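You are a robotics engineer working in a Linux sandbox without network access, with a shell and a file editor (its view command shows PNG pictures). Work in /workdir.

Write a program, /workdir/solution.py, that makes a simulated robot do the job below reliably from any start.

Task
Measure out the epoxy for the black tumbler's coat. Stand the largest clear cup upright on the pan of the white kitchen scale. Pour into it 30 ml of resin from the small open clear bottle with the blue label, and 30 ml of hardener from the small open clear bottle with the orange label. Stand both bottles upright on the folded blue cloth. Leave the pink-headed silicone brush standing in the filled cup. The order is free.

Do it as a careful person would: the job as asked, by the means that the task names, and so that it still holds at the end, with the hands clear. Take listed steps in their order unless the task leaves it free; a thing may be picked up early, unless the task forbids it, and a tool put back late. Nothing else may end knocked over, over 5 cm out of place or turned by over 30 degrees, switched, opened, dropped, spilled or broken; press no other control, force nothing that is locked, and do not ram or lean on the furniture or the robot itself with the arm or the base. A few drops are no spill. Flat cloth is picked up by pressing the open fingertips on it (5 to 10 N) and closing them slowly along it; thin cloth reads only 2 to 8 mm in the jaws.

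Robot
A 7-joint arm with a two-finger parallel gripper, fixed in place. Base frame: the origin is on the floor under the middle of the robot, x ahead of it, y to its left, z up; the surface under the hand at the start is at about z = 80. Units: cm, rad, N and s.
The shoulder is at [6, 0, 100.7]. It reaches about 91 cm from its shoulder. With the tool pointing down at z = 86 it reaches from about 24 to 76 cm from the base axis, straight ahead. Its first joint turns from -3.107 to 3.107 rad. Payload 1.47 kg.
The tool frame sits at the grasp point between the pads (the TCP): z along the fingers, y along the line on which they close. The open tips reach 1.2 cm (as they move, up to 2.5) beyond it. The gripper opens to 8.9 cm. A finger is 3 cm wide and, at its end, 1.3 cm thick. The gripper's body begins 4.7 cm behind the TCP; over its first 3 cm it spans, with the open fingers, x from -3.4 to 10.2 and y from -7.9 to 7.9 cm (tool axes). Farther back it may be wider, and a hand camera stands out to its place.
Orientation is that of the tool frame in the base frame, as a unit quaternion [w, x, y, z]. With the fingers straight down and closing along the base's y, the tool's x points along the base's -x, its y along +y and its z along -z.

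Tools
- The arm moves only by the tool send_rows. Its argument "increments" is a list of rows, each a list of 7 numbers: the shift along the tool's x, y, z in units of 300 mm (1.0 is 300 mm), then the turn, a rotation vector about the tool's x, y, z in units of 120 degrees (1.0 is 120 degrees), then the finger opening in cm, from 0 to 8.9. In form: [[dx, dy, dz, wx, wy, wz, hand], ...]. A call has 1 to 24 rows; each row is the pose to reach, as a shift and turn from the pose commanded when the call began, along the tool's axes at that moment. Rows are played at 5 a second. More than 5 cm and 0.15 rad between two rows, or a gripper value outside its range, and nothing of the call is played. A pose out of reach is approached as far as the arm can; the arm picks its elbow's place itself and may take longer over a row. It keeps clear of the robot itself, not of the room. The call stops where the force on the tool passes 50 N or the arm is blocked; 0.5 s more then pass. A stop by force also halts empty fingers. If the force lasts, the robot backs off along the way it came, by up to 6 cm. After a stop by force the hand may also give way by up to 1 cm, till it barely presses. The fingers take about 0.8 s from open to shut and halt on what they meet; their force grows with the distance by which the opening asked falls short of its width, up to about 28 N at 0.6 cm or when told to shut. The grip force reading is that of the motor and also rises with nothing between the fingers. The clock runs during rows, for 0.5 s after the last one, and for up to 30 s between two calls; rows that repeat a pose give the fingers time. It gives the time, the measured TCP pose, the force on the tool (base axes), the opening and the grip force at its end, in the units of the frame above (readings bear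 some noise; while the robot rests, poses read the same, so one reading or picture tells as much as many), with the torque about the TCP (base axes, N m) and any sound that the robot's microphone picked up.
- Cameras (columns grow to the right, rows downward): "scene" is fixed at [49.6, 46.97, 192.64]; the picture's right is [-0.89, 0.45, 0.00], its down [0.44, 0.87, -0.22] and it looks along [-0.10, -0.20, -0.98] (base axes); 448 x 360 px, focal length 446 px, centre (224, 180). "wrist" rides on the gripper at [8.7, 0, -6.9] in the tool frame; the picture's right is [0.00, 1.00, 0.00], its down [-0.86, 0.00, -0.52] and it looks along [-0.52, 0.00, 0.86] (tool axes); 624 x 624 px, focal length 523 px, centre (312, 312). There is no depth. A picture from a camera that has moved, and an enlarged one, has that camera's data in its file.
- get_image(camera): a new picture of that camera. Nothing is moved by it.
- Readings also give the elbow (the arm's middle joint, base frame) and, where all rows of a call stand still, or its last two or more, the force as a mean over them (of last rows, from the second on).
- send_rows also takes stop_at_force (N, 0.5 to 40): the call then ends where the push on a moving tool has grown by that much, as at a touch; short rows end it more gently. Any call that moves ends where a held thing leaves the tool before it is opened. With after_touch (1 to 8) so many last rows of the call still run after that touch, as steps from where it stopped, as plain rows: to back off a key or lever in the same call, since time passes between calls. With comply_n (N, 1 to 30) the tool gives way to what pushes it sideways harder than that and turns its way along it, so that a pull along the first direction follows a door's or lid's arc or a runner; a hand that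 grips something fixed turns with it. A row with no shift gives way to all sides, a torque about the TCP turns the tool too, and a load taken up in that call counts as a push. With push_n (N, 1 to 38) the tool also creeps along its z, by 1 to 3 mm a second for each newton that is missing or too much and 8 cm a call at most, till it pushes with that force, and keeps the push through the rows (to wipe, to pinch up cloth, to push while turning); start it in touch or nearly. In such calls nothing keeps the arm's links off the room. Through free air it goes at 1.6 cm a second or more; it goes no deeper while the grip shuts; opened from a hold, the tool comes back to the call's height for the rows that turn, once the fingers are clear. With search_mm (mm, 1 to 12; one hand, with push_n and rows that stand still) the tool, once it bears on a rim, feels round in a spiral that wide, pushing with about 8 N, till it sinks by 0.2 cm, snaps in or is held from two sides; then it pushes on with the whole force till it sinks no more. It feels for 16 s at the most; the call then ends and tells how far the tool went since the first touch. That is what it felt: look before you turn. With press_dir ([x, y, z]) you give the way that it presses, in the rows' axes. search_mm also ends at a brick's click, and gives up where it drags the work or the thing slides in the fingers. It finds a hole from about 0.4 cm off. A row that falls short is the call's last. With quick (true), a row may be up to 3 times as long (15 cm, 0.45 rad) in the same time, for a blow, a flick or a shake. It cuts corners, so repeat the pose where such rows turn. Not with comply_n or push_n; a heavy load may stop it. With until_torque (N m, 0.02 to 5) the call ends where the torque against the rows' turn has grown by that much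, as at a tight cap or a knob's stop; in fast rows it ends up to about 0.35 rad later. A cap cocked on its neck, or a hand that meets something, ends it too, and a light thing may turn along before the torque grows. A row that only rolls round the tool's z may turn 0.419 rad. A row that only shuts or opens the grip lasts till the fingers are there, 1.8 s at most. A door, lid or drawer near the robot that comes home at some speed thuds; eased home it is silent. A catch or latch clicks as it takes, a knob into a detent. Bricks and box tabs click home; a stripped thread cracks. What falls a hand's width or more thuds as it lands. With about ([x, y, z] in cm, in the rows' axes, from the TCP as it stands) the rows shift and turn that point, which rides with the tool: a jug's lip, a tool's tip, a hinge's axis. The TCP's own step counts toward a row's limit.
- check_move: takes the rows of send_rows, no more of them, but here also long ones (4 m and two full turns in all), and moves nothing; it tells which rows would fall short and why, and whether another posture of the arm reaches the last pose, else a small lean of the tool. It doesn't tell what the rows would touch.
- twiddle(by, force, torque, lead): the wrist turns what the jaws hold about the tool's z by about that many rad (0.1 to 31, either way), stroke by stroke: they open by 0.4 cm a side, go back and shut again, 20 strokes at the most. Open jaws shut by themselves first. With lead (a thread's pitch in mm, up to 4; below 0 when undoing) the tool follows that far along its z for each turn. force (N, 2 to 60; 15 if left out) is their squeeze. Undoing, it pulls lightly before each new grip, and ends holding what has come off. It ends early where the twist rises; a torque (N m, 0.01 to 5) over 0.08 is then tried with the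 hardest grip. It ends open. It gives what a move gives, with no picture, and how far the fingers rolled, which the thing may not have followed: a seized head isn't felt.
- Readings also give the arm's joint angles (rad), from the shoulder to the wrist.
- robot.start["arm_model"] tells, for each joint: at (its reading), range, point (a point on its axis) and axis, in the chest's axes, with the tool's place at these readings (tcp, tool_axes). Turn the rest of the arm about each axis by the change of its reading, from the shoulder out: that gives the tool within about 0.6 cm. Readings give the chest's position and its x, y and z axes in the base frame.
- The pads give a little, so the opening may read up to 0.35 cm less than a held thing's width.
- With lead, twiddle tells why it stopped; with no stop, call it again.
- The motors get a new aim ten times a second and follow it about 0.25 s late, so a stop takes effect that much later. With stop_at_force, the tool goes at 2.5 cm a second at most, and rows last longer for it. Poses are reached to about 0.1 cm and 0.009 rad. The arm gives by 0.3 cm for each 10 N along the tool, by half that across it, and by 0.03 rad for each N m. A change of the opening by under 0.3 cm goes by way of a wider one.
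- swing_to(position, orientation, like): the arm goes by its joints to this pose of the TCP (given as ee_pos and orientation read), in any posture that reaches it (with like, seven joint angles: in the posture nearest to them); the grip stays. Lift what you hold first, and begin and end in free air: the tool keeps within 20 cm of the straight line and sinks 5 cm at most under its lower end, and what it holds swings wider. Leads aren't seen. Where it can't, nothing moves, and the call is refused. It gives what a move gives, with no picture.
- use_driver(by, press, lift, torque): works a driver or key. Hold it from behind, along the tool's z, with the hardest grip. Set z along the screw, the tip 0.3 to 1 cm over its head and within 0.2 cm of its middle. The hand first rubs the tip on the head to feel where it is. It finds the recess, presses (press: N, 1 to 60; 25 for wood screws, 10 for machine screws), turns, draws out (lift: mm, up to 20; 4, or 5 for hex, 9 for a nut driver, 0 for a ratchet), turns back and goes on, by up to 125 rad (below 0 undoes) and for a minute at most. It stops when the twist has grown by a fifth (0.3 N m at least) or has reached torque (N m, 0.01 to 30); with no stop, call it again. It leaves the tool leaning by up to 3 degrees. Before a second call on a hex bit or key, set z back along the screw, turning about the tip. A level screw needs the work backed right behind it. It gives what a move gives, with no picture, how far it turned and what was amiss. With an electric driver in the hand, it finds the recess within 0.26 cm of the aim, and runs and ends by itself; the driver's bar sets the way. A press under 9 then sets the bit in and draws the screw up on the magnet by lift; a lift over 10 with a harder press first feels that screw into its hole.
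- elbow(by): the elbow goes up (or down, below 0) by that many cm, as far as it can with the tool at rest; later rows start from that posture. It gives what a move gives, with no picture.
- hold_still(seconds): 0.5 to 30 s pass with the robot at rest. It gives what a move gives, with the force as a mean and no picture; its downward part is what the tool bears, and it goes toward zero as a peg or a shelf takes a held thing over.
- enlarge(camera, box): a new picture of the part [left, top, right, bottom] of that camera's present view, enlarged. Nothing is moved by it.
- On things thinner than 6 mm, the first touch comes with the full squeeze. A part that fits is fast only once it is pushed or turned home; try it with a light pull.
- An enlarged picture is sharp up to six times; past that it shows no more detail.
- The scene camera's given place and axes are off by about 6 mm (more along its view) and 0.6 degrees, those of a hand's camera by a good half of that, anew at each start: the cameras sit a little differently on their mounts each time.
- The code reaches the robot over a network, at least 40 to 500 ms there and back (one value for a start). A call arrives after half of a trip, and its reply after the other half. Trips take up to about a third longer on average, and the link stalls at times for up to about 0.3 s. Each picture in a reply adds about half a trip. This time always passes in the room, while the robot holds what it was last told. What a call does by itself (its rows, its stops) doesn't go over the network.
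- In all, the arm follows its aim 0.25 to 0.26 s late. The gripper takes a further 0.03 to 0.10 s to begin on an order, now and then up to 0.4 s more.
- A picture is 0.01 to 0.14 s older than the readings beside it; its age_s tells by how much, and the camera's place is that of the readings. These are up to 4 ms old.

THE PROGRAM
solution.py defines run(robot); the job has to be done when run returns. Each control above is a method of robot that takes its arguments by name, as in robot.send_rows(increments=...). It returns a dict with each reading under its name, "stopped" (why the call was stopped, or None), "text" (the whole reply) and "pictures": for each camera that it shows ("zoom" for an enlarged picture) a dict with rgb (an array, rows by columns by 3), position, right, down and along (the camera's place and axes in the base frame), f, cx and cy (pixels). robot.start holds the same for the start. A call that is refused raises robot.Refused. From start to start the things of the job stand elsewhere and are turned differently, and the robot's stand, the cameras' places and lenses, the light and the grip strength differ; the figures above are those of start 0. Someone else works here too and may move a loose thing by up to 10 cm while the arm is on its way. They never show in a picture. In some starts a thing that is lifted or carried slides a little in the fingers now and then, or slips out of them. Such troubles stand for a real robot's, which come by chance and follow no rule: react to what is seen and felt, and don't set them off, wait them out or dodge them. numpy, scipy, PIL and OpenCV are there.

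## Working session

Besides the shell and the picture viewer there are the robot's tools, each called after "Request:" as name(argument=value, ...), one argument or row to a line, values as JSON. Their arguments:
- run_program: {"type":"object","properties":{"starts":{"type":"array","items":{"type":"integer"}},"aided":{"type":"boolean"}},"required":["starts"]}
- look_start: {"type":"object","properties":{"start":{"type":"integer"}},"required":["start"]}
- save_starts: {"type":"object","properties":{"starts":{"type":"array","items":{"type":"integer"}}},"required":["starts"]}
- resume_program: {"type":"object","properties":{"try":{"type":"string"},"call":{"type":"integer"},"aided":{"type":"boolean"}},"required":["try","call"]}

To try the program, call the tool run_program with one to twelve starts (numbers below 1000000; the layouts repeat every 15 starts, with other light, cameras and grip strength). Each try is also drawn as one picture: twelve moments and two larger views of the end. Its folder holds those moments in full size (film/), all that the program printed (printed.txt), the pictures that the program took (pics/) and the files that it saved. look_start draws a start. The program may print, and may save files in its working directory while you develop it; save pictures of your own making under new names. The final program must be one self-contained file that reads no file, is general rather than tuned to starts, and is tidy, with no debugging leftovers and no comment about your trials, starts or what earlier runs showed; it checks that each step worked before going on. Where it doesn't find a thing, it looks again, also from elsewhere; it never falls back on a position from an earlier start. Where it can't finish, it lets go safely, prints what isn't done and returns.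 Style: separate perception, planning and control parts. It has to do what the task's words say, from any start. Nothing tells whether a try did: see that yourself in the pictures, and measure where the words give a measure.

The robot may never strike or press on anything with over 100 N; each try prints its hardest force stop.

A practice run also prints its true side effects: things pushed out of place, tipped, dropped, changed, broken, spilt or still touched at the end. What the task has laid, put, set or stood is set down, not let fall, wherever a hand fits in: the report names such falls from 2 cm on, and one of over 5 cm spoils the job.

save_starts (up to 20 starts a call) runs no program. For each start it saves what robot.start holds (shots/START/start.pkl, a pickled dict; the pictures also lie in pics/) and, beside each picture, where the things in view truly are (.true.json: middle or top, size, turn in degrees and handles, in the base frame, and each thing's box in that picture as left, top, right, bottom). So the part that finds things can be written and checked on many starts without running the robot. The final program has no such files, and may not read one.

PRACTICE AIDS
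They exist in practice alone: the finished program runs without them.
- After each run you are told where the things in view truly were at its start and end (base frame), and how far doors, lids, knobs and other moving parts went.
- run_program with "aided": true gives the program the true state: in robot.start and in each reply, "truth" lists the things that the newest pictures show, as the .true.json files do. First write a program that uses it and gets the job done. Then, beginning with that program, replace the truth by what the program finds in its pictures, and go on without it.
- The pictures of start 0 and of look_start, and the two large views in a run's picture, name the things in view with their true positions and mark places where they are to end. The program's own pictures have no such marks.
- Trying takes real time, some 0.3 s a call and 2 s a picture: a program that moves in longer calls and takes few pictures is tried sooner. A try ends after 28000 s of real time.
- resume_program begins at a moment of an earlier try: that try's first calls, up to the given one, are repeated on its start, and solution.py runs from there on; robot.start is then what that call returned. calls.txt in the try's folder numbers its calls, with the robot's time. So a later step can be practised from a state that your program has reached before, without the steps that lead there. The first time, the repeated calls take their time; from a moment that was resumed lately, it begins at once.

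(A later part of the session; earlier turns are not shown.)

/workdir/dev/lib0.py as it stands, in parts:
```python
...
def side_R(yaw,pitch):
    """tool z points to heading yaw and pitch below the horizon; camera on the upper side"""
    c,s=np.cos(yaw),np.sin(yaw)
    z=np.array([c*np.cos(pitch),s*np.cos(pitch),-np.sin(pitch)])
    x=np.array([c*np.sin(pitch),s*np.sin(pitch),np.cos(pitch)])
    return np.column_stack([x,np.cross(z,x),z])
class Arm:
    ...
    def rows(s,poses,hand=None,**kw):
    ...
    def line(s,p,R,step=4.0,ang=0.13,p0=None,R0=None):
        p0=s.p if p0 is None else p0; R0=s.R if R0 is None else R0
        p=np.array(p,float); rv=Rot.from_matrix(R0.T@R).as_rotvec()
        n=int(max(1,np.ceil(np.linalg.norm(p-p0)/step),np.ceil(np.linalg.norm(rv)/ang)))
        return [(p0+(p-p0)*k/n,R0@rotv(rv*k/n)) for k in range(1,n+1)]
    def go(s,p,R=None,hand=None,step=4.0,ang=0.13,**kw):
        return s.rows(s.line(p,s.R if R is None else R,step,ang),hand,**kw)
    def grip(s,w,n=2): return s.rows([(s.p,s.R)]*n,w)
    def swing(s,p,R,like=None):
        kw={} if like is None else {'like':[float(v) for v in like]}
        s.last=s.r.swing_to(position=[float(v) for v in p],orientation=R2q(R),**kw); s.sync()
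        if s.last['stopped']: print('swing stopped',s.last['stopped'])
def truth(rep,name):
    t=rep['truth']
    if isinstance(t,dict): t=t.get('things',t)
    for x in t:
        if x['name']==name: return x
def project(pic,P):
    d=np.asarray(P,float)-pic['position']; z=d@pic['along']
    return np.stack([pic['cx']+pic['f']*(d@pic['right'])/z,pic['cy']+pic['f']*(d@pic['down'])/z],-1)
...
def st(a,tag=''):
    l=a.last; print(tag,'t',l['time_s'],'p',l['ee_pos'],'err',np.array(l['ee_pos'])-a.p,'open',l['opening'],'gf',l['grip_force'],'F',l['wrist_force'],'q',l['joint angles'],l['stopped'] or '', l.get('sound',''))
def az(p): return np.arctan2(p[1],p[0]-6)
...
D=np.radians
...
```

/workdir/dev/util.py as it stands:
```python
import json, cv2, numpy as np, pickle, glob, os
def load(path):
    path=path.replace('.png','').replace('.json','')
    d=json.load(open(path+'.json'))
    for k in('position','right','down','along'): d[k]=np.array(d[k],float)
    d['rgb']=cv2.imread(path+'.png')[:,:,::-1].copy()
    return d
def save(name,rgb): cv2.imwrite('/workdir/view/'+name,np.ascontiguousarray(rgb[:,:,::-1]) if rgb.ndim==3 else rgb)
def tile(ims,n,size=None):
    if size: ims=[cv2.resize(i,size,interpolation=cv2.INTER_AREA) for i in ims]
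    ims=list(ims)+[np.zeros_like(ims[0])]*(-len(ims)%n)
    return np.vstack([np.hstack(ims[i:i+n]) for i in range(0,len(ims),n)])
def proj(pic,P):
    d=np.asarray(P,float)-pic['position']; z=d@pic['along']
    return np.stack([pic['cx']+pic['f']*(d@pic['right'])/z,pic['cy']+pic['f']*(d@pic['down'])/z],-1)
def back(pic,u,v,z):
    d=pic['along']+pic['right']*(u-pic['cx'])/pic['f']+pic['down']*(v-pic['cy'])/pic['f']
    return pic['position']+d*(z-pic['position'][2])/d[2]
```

View /workdir/view/a.png

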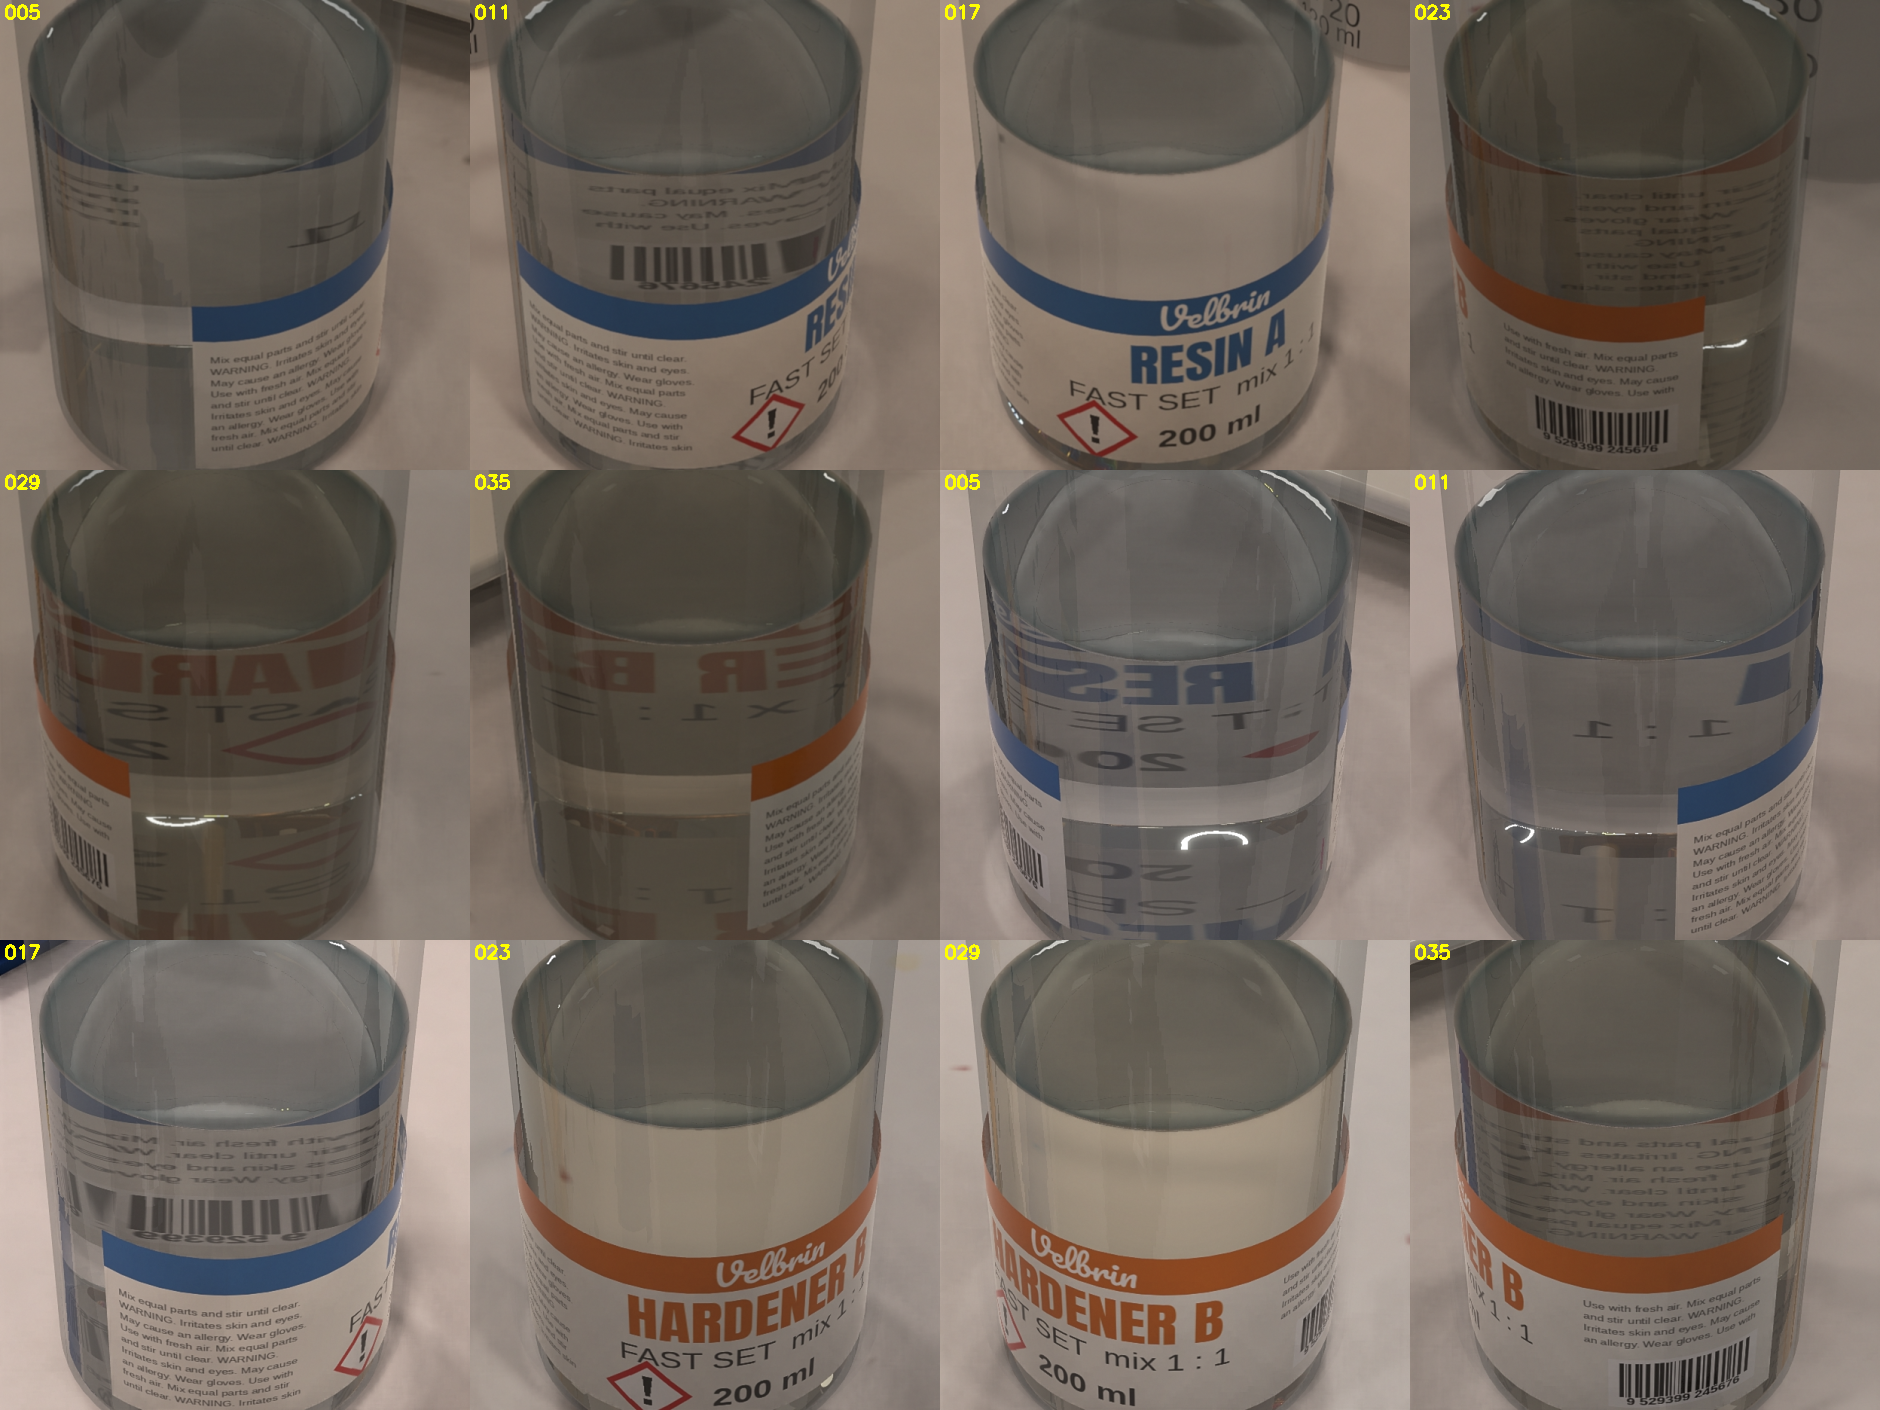

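Request:
resume_program(
  try="runs/005_start0",
  call=43,
  aided=true,
)

```text
start 0: the program crashed; ended at 211 s after 60 calls; force stops 0; side effects: resin bottle is still touched; picture: runs/008_start0/film.png
truly, at the start (base frame, cm): large mixing cup middle [67.7, 19.2, 84.5], turned -126.0 degrees; kitchen scale pan top [50.1, 35.9, 81.8], turned -45.0 degrees; fast resin bottle middle [27.9, 40.7, 86.9], turned -146.0 degrees; folded cleaning cloth middle [21.0, 57.5, 81.0], turned -122.0 degrees; fast hardener bottle middle [64.3, 29.3, 86.9], turned -47.0 degrees; silicone brush middle [67.7, 2.7, 80.5], turned -45.0 degrees; big cup top [67.7, 19.2, 80.4], turned -126.0 degrees; kitchen scale tare button middle [46.6, 24.7, 81.9], slid to -0.0 (shut 0.0, open 0.2); kitchen scale middle [48.8, 34.6, 80.9], turned -45.0 degrees
truly, at the end (base frame, cm): large mixing cup middle [50.2, 35.7, 86.3], turned -125.0 degrees; kitchen scale pan top [50.1, 35.9, 81.8], turned -45.0 degrees; folded cleaning cloth middle [21.0, 57.5, 81.0], turned -122.0 degrees; fast hardener bottle middle [64.3, 29.3, 86.9], turned -47.0 degrees; silicone brush middle [67.7, 2.7, 80.5], turned -45.0 degrees; big cup top [50.2, 35.7, 82.2], turned -125.0 degrees; kitchen scale middle [48.8, 34.6, 80.9], turned -45.0 degrees; mixing cup middle [45.6, 62.6, 83.3], turned -49.0 degrees; kitchen scale tare button middle [46.6, 24.7, 81.9], slid to -0.0 (shut 0.0, open 0.2); mixing cup middle [40.3, 69.3, 83.3], turned -63.0 degrees; cup turner middle [71.8, 55.4, 86.9], turned -45.0 degrees; sponge middle [29.0, 79.9, 81.6]; turner arm middle [78.1, 49.1, 89.6], turned 135.0 degrees
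truly, parts that move: kitchen scale tare button slides from 0 (shut) to 2 (open) mm: -0 at the start, -0 to -0 on the way, -0 at the end
85 77.2
86 82.2
87 87.2
88 92.2
88 97.2
88 102.2
89 107.2
89 112.2
90 117.2
90 122.1
91 127.1
91 132.2
92 137.2
93 142.1
94 147.2
95 152.1
96 157.1
97 162.1
98 167.0
99 172.0
100 177.0
101 181.9
102 186.9
up t 195.1 p [47.51, 35.38, 99.63] err [ 0.01  0.08 -0.07] open 5.18 gf 27.1 F [-0.3, 0.3, -0.3] q [0.333, -0.099, 0.447, 2.335, -1.693, 0.45, 2.044]  
STOPPED stopped in row 5: the force on the tool changed by as much as was asked; the commanded pose now lies on the row's line, as far along as the tool got
cloth t 201.1 p [20.83, 57.59, 89.53] err [0. 0. 0.] open 5.18 gf 26.8 F [0.2, 0.1, -0.3] q [0.948, 0.522, 0.756, 1.979, -1.625, 1.26, 2.262] stopped in row 5: the force on the tool changed by as much as was asked; the commanded pose now lies on the row's line, as far along as the tool got 
{'name': 'fast resin bottle', 'centre': [20.8, 57.6, 88.9], 'size': [5.2, 5.2, 13.8], 'yaw': -132.0, 'tilt': 0, 'foot_top_z': [82.0, 95.8]}
STOPPED stopped in row 3: the arm was blocked (hand on something outside); the commanded pose is now the measured one
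 t 210.1 p [41.41, 42.98, 100.51] err [0. 0. 0.] open 8.85 gf 0.1 F [-0.5, -0.4, 0.6] q [0.998, 0.717, 0.483, 1.56, -1.525, 2.08, 2.361] stopped in row 3: the arm was blocked (hand on something outside); the commanded pose is now the measured one 
Traceback (most recent call last):
  File "solution.py", line 103, in run
    robot.enlarge(camera='wrist',box=[int(u-125),int(v-125),int(u+125),int(v+125)])
    ~~~~~~~~~~~~~^^^^^^^^^^^^^^^^^^^^^^^^^^^^^^^^^^^^^^^^^^^^^^^^^^^^^^^^^^^^^^^^^^
Refused: 632 is not a number from 0 to 624
```

```bash
cd /workdir; tail -12 runs/008_start0/calls.txt; cat >> dev/util.py <<'EOF'
def rect(pic,o,ex,ey,w,h,res,interp=cv2.INTER_LINEAR):
    """plane patch centred at o, ex to the right, ey downwards"""
    W,H=int(round(w*res)),int(round(h*res))
    X,Y=np.meshgrid((np.arange(W)-(W-1)/2)/res,(np.arange(H)-(H-1)/2)/res)
    uv=proj(pic,np.asarray(o)+X[...,None]*np.asarray(ex)+Y[...,None]*np.asarray(ey)).astype(np.float32)-0.5
    return cv2.remap(pic['rgb'],uv[...,0],uv[...,1],interp)
EOF
python3 -c "
import sys; sys.path.insert(0,'dev')
from util import *
c=np.sqrt(.5); ex=np.array([c,-c,0]); ey=np.array([-c,-c,0])
o=np.array([48.8,34.6,81.8])+ey*8.3
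ims=[]
for f in sorted(glob.glob('runs/008_start0/pics/*_wrist.png'))[-25:]:
    im=rect(load(f),o,ex,ey,9,4.5,30); im=np.clip(im*1.8,0,255).astype(np.uint8); cv2.putText(im,os.path.basename(f)[:3],(4,18),0,0.6,(255,255,0),2); ims.append(im)
save('a.png',tile(ims,5))
"
```

```text
91 192.9 s send_rows
92 195.1 s send_rows
93 197.7 s send_rows
94 199.2 s send_rows
95 201.1 s send_rows
96 202.8 s send_rows
97 204.3 s send_rows
98 204.6 s get_image
99 206.1 s send_rows
100 208.8 s send_rows
101 210.1 s send_rows
102 210.4 s get_image
```

View /workdir/view/a.png

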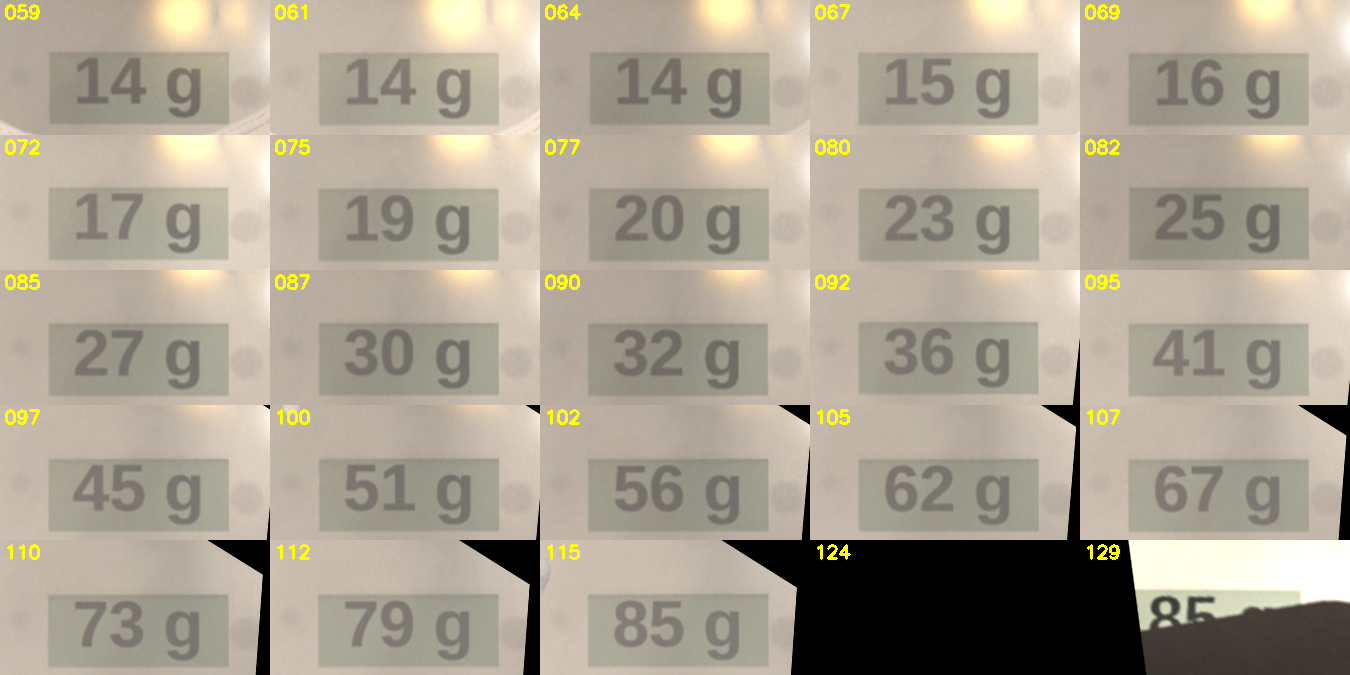

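```bash
cd /workdir; cat > dev/e6.py <<'EOF'
def look(robot,a,c,yaw,n=125,dist=13,z=89.5):
    R=side_R(D(yaw),D(8)); p=np.array(c)-R[:,2]*dist; p[2]=z
    a.go([p[0],p[1],105],R);a.go(p); st(a,'look')
    pic=robot.get_image(camera='wrist')['pictures']['wrist']
    u,v=np.clip(project(pic,c),n,624-n)
    robot.enlarge(camera='wrist',box=[int(u-n),int(v-n),int(u+n),int(v+n)])
    a.go([p[0],p[1],105])
def run(robot):
    a=Arm(robot)
    pan=np.array([50.1,35.9,81.8]); P=D(30)
    robot.get_image(camera='wrist')
    a.go([a.p[0],a.p[1],106])
    look(robot,a,pan+[0,0,3.5],0)
    b=np.array([64.3,29.3,87.5]); yaw=az(b)+D(50); R=side_R(yaw,P)
    pre=b-R[:,2]*9
    a.go([pre[0],pre[1],106],side_R(az(b),D(70))); a.go(pre+[0,0,10],R); a.go(pre); robot.get_image(camera='wrist'); a.go(b,step=1.5); a.grip(0); st(a,'grip')
    a.go(b+[0,0,13],step=1.5)
    lipT=side_R(0,P).T@np.array([1.17,0,6.3])
    h=D(45)+D(32); hd=np.array([np.cos(h),np.sin(h),0])
    def pose(th):
        Rr=side_R(h,P+D(th)); z=np.interp(th,[0,30,50,65,78,90],[106,104,98.5,95.5,93.8,93.4])
        lip=pan-hd*1.5; lip[2]=z
        return lip-Rr@lipT,Rr
    a.go(*pose(0),step=2.5); st(a,'over')
    a.rows([pose(t) for t in np.arange(3,78,3)]); robot.get_image(camera='wrist')
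    for th in (86,88,90,92,94,96,98,100,102):
        a.rows([pose(t) for t in (th-6,th-4,th-2)]+[pose(th)]*11+[pose(th-4)]+[pose(th-9)]*9)
        r=robot.get_image(camera='wrist'); print(th,a.last['time_s'])
    a.rows([pose(t) for t in np.arange(90,-1,-3.)]); st(a,'up')
    a.go(b+[0,0,13],R); a.go(b+[0,0,1]); a.go(b-[0,0,1],step=.3,stop_at_force=3); a.grip(8.9); a.go(pre); robot.get_image(camera='wrist'); a.go(pre+[0,0,14])
    a.go([38,30,106],side_R(az(pan),D(70)))
    look(robot,a,pan+[0,0,3.5],0)
EOF
cat dev/lib0.py dev/e6.py > solution.py
```

```text
(no output)
```

Request:
resume_program(
  try="runs/008_start0",
  call=97,
  aided=true,
)

```text
start 0: the program ran to its end; ended at 315 s after 51 calls; force stops 0; side effects: none; picture: runs/009_start0/film.png
truly, at the start (base frame, cm): large mixing cup middle [67.7, 19.2, 84.5], turned -126.0 degrees; kitchen scale pan top [50.1, 35.9, 81.8], turned -45.0 degrees; fast resin bottle middle [27.9, 40.7, 86.9], turned -146.0 degrees; folded cleaning cloth middle [21.0, 57.5, 81.0], turned -122.0 degrees; fast hardener bottle middle [64.3, 29.3, 86.9], turned -47.0 degrees; silicone brush middle [67.7, 2.7, 80.5], turned -45.0 degrees; big cup top [67.7, 19.2, 80.4], turned -126.0 degrees; kitchen scale tare button middle [46.6, 24.7, 81.9], slid to -0.0 (shut 0.0, open 0.2); kitchen scale middle [48.8, 34.6, 80.9], turned -45.0 degrees
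truly, at the end (base frame, cm): large mixing cup middle [50.2, 35.7, 86.3], turned -125.0 degrees; kitchen scale pan top [50.1, 35.9, 81.8], turned -45.0 degrees; fast resin bottle middle [20.8, 57.6, 88.9], turned -132.0 degrees; folded cleaning cloth middle [21.0, 57.5, 81.0], turned -122.0 degrees; fast hardener bottle middle [64.2, 29.4, 86.9], turned -47.0 degrees; silicone brush middle [67.7, 2.7, 80.5], turned -45.0 degrees; big cup top [50.2, 35.7, 82.2], turned -125.0 degrees; kitchen scale middle [48.8, 34.6, 80.9], turned -45.0 degrees; kitchen scale tare button middle [46.6, 24.7, 81.9], slid to -0.0 (shut 0.0, open 0.2); mixing cup middle [45.6, 62.6, 83.3], turned -49.0 degrees; mixing cup middle [40.3, 69.3, 83.3], turned -63.0 degrees; drive socket middle [66.9, 60.3, 89.6], turned to 0.0 degrees (shut 0.0, open 360.0)
truly, parts that move: kitchen scale tare button slides from 0 (shut) to 2 (open) mm: -0 at the start, -0 to -0 on the way, -0 at the end; drive socket turns from 0 (shut) to 360 (open) degrees: 0 at the start, 0 to 0 on the way, 0 at the end
ERR 0.40007235701397864 0.005210258640861689 time_s: 256.5
ee_pos: [48.18, 28.45, 94.31]
orientation: [0.126, 0.768, 0.609, -0.155]
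wrist_force: [-0.2, 0.4, -1.3]
mean force: [0.21, 0.0, -1.32]
ft_torque: [-0.01, -0.03, 0.0]
opening: 5.12
grip_force: 27.6
joint angles: [0.684, 0.412, 0.028, 1.553, -0.25, 1.51, -0.574]
elbow: [18.71, 10.49, 125.47]
joints allow a turn about the tool's z of: [3.84, -2.618]
chest position: [0.01, -0.01, 100.7]
chest axes: [[1.0, 0.0, 0.0], [0.0, 1.0, 0.0], [0.0, 0.0, 1.0]]
92 256.5
ERR 0.4020626312425252 0.0029311542199606036 time_s: 262.5
ee_pos: [48.06, 28.42, 94.41]
orientation: [0.134, 0.765, 0.607, -0.169]
wrist_force: [0.5, -0.1, -0.7]
mean force: [0.05, -0.15, -1.07]
ft_torque: [0.01, 0.03, -0.01]
opening: 5.12
grip_force: 27.2
joint angles: [0.688, 0.431, 0.033, 1.522, -0.262, 1.548, -0.569]
elbow: [18.98, 10.99, 125.25]
joints allow a turn about the tool's z of: [3.84, -2.618]
chest position: [0.01, -0.01, 100.7]
chest axes: [[1.0, 0.0, 0.0], [0.0, 1.0, 0.0], [0.0, 0.0, 1.0]]
94 262.5
96 268.5
98 274.4
100 280.4
102 286.4
up t 294.5 p [49.29, 33.46, 99.84] err [-0.21  0.16  0.14] open 5.12 gf 26.3 F [0.1, -0.4, 0.0] q [0.469, -0.037, -0.014, 2.278, 1.491, 0.74, -2.011]  
ERR 0.426380112106554 0.004584763605623764 time_s: 296.1
ee_pos: [64.07, 29.38, 100.85]
orientation: [-0.31, 0.678, 0.539, 0.393]
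wrist_force: [-0.2, 0.4, -0.8]
ft_torque: [-0.01, 0.02, 0.01]
opening: 5.12
grip_force: 26.7
joint angles: [0.33, 0.337, -0.105, 1.787, 1.325, 0.956, -1.913]
elbow: [20.19, 4.02, 126.62]
joints allow a turn about the tool's z of: [4.887, -1.047]
chest position: [0.02, -0.01, 100.7]
chest axes: [[1.0, 0.0, -0.0001], [0.0, 1.0, 0.0], [0.0001, 0.0, 1.0]]
ERR 0.6594694837519035 0.005247230761950388 time_s: 297.6
ee_pos: [63.76, 29.38, 88.87]
orientation: [-0.309, 0.678, 0.538, 0.394]
wrist_force: [-0.6, 0.3, 0.1]
ft_torque: [-0.01, 0.0, 0.02]
opening: 5.12
grip_force: 26.8
joint angles: [0.339, 0.518, -0.105, 1.836, 1.517, 0.916, -2.196]
elbow: [24.1, 5.85, 123.52]
joints allow a turn about the tool's z of: [5.236, -0.873]
chest position: [0.01, -0.01, 100.7]
chest axes: [[1.0, 0.0, 0.0], [0.0, 1.0, 0.0], [0.0, 0.0, 1.0]]
STOPPED stopped in row 6: the force on the tool changed by as much as was asked; the commanded pose now lies on the row's line, as far along as the tool got
look t 312.4 p [37.24, 35.73, 89.6] err [ 0.01 -0.17  0.1 ] open 8.85 gf 0.1 F [-0.9, -0.7, 0.3] q [-0.726, -0.546, 2.016, 2.461, -1.515, 0.916, 2.74]
```

```bash
cd /workdir; ls runs/009_start0/pics/*.png | tail -19 | xargs -n1 basename | tr '\n' ' '; python3 -c "
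import sys; sys.path.insert(0,'dev')
from util import *
c=np.sqrt(.5); ex=np.array([c,-c,0]); ey=np.array([-c,-c,0])
o=np.array([48.8,34.6,81.8])+ey*8.9
ims=[]
for f in sorted(glob.glob('runs/009_start0/pics/*_wrist.png'))[-12:-2]:
    im=rect(load(f),o,ex,ey,9,4.5,30); im=np.clip(im*1.8,0,255).astype(np.uint8); cv2.putText(im,os.path.basename(f)[:3],(4,18),0,0.6,(255,255,0),2); ims.append(im)
top=tile(ims,5)
z=[np.clip(load(f)['rgb']*1.6,0,255).astype(np.uint8) for f in sorted(glob.glob('runs/009_start0/pics/*_zoom.png'))]
z=cv2.resize(np.hstack(z),(1350,675),interpolation=cv2.INTER_CUBIC)
save('a.png',np.vstack([top,z]))
"
```

```text
125_wrist.png 130_wrist.png 131_zoom.png 136_wrist.png 145_wrist.png 147_wrist.png 150_wrist.png 152_wrist.png 154_wrist.png 157_wrist.png 159_wrist.png 161_wrist.png 164_wrist.png 166_wrist.png 175_wrist.png 181_wrist.png 182_zoom.png 
```

View /workdir/view/a.png

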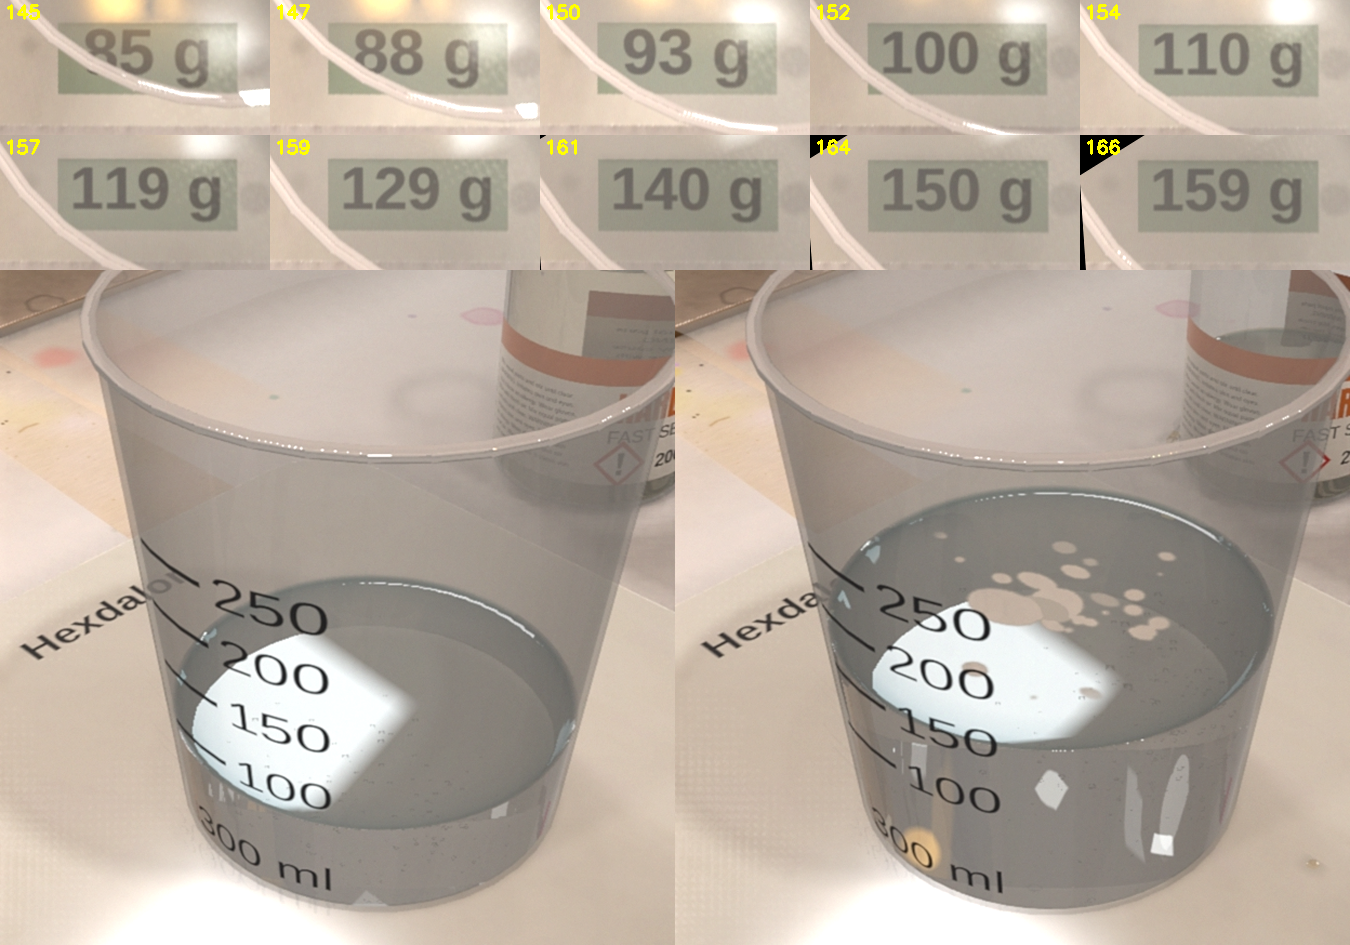

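```bash
cd /workdir; cat > dev/t1.py <<'EOF'
import sys; sys.path.insert(0,'dev')
from util import *
from scipy.optimize import least_squares
np.set_printoptions(precision=3,suppress=True)
k=624/675
def pts(l,dx): return np.array([((u-dx)*k,(v-270)*k) for u,v in l])
def fit(p,uv,z):
    P=np.array([back(p,u,v,z)[:2] for u,v in uv])
    r=least_squares(lambda x:np.linalg.norm(P-x[:2],axis=1)-x[2],[50,35,3]); return r.x,abs(r.fun).max()
ims=[]
for name,dx,rim,bot,surf in(('131',0,[(88,325),(100,275),(120,380),(230,435),(380,458),(520,444),(640,398)],[(190,820),(230,868),(300,897),(380,906),(460,890),(525,850),(550,812)],[(175,700),(215,622),(290,586),(380,576),(470,592),(550,642),(576,715),(545,779),(470,817),(380,828),(300,820),(220,783)]),
   ('182',675,[(753,330),(768,275),(790,388),(900,442),(1050,464),(1200,447),(1310,400)],[(858,825),(900,875),(970,902),(1050,910),(1130,893),(1195,852),(1218,815)],[(828,605),(865,538),(950,499),(1050,489),(1150,502),(1240,550),(1274,620),(1245,688),(1150,739),(1050,751),(960,740),(870,694)])):
    p=load(f'runs/009_start0/pics/{name}_zoom')
    r,e=fit(p,pts(rim,dx),90.7); print('rim',r,e); print('bottom',fit(p,pts(bot,dx),81.8))
    b,_=fit(p,pts(bot,dx),81.8)
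    for z in np.arange(83.6,87,.1):
        s,e=fit(p,pts(surf,dx),z); c=b[:2]+(r[:2]-b[:2])*(z-81.8)/8.9
        if abs(s[0]-c[0])<0.15: print('  surf',round(z,2),s,c)
    A,Z=np.meshgrid(np.radians(np.linspace(110,200,600)),np.linspace(90,81.8,820))
    t=(Z-81.8)/8.9; R=b[2]+(r[2]-0.1-b[2])*t
    P=np.stack([b[0]+(r[0]-b[0])*t+R*np.cos(A),b[1]+(r[1]-b[1])*t+R*np.sin(A),Z],-1)
    uv=proj(p,P).astype(np.float32)-.5; im=np.clip(cv2.remap(p['rgb'],uv[...,0],uv[...,1],1)*1.6,0,255).astype(np.uint8)
    for z in range(82,90): cv2.line(im,(570,(90-z)*100),(600,(90-z)*100),(255,0,0)); cv2.putText(im,str(z),(540,(90-z)*100),0,.5,(255,0,0))
    ims.append(im)
save('a.png',np.hstack(ims))
EOF
python3 dev/t1.py
```

```text
rim [49.768 35.32   4.123] 0.06244652250383442
bottom (array([50.115, 35.367,  3.391]), np.float64(0.04474425186487885))
  surf 83.6 [50.073 35.233  3.433] [50.045 35.358]
  surf 83.7 [49.95  35.241  3.411] [50.041 35.357]
rim [49.944 35.277  4.197] 0.06666764360396105
bottom (array([50.111, 35.528,  3.395]), np.float64(0.04799842427209233))
  surf 85.4 [50.164 35.297  3.619] [50.044 35.426]
  surf 85.5 [50.029 35.3    3.593] [50.042 35.423]
  surf 85.6 [49.893 35.303  3.567] [50.04  35.421]
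```

View /workdir/view/a.png

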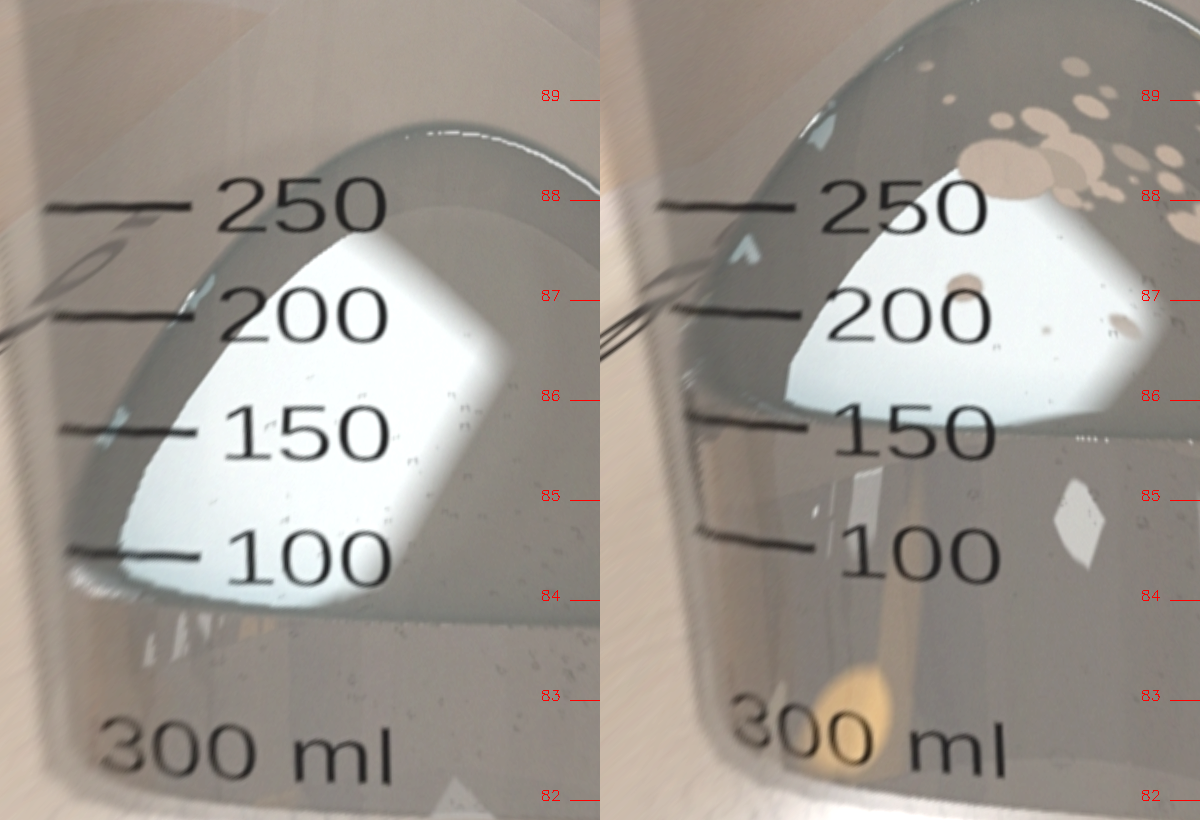

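```bash
cd /workdir; cat > dev/t2.py <<'EOF'
import sys; sys.path.insert(0,'dev')
from util import *
ims=[]
for f,c in (('005_start0/pics/024_wrist',(27.9,40.7,80)),('008_start0/pics/124_wrist',(20.8,57.6,82)),('009_start0/pics/136_wrist',(64.3,29.3,80)),('009_start0/pics/175_wrist',(64.2,29.4,80))):
    p=load('runs/'+f); c=np.array(c,float)
    d=p['position']-c; d[2]=0; d/=np.linalg.norm(d); ex=np.cross([0,0,1],d)
    a0=np.arctan2(d[1],d[0])
    A,Z=np.meshgrid(a0+np.radians(np.linspace(-60,60,300)),np.linspace(9,-0.5,760))
    P=np.stack([c[0]+2.5*np.cos(A),c[1]+2.5*np.sin(A),c[2]+Z],-1)
    uv=proj(p,P).astype(np.float32)-.5; im=np.clip(cv2.remap(p['rgb'],uv[...,0],uv[...,1],2)*1.7,0,255).astype(np.uint8)
    for z in np.arange(0,9,.5): y=int((9-z)*80); cv2.line(im,(140,y),(150,y),(255,0,0)); cv2.putText(im,str(z),(110,y),0,.4,(255,0,0))
    ims.append(im)
save('a.png',np.hstack(ims))
EOF
python3 dev/t2.py
```

```text
(no output)
```

View /workdir/view/a.png

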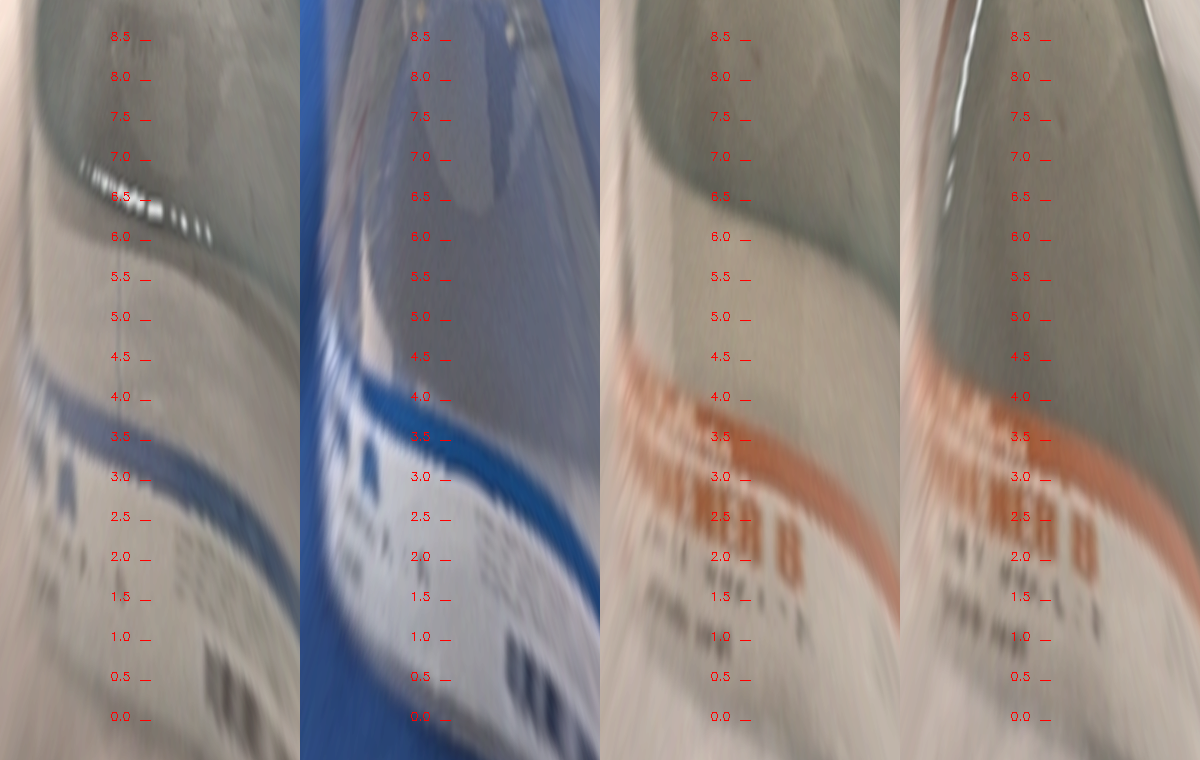

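```bash
cd /workdir; cat > dev/e7.py <<'EOF'
def run(robot):
    a=Arm(robot)
    s=robot.start['pictures']['scene']; c=s['position']+s['along']*(80-s['position'][2])/s['along'][2]; print('scene aim',c,np.degrees(az(c)))
    for i,A in enumerate((80,55,30,5)):
        p=np.array([6+50*np.cos(D(A)),50*np.sin(D(A)),118]); R=side_R(D(A),D(59))
        if i==0: a.swing(p,R,like=[D(A),0,0,1.5,0,1.2,0])
        else: a.go(p,R)
        robot.get_image(camera='wrist')
    st(a)
    b=np.array(truth(a.last,'silicone brush')['centre'])
    R=side_R(D(45),D(59)); p=b+[0,0,16]-np.array([.7,.7,0])*4; a.go(p,R); robot.get_image(camera='wrist')
EOF
cat dev/lib0.py dev/e7.py > solution.py
```

```text
(no output)
```

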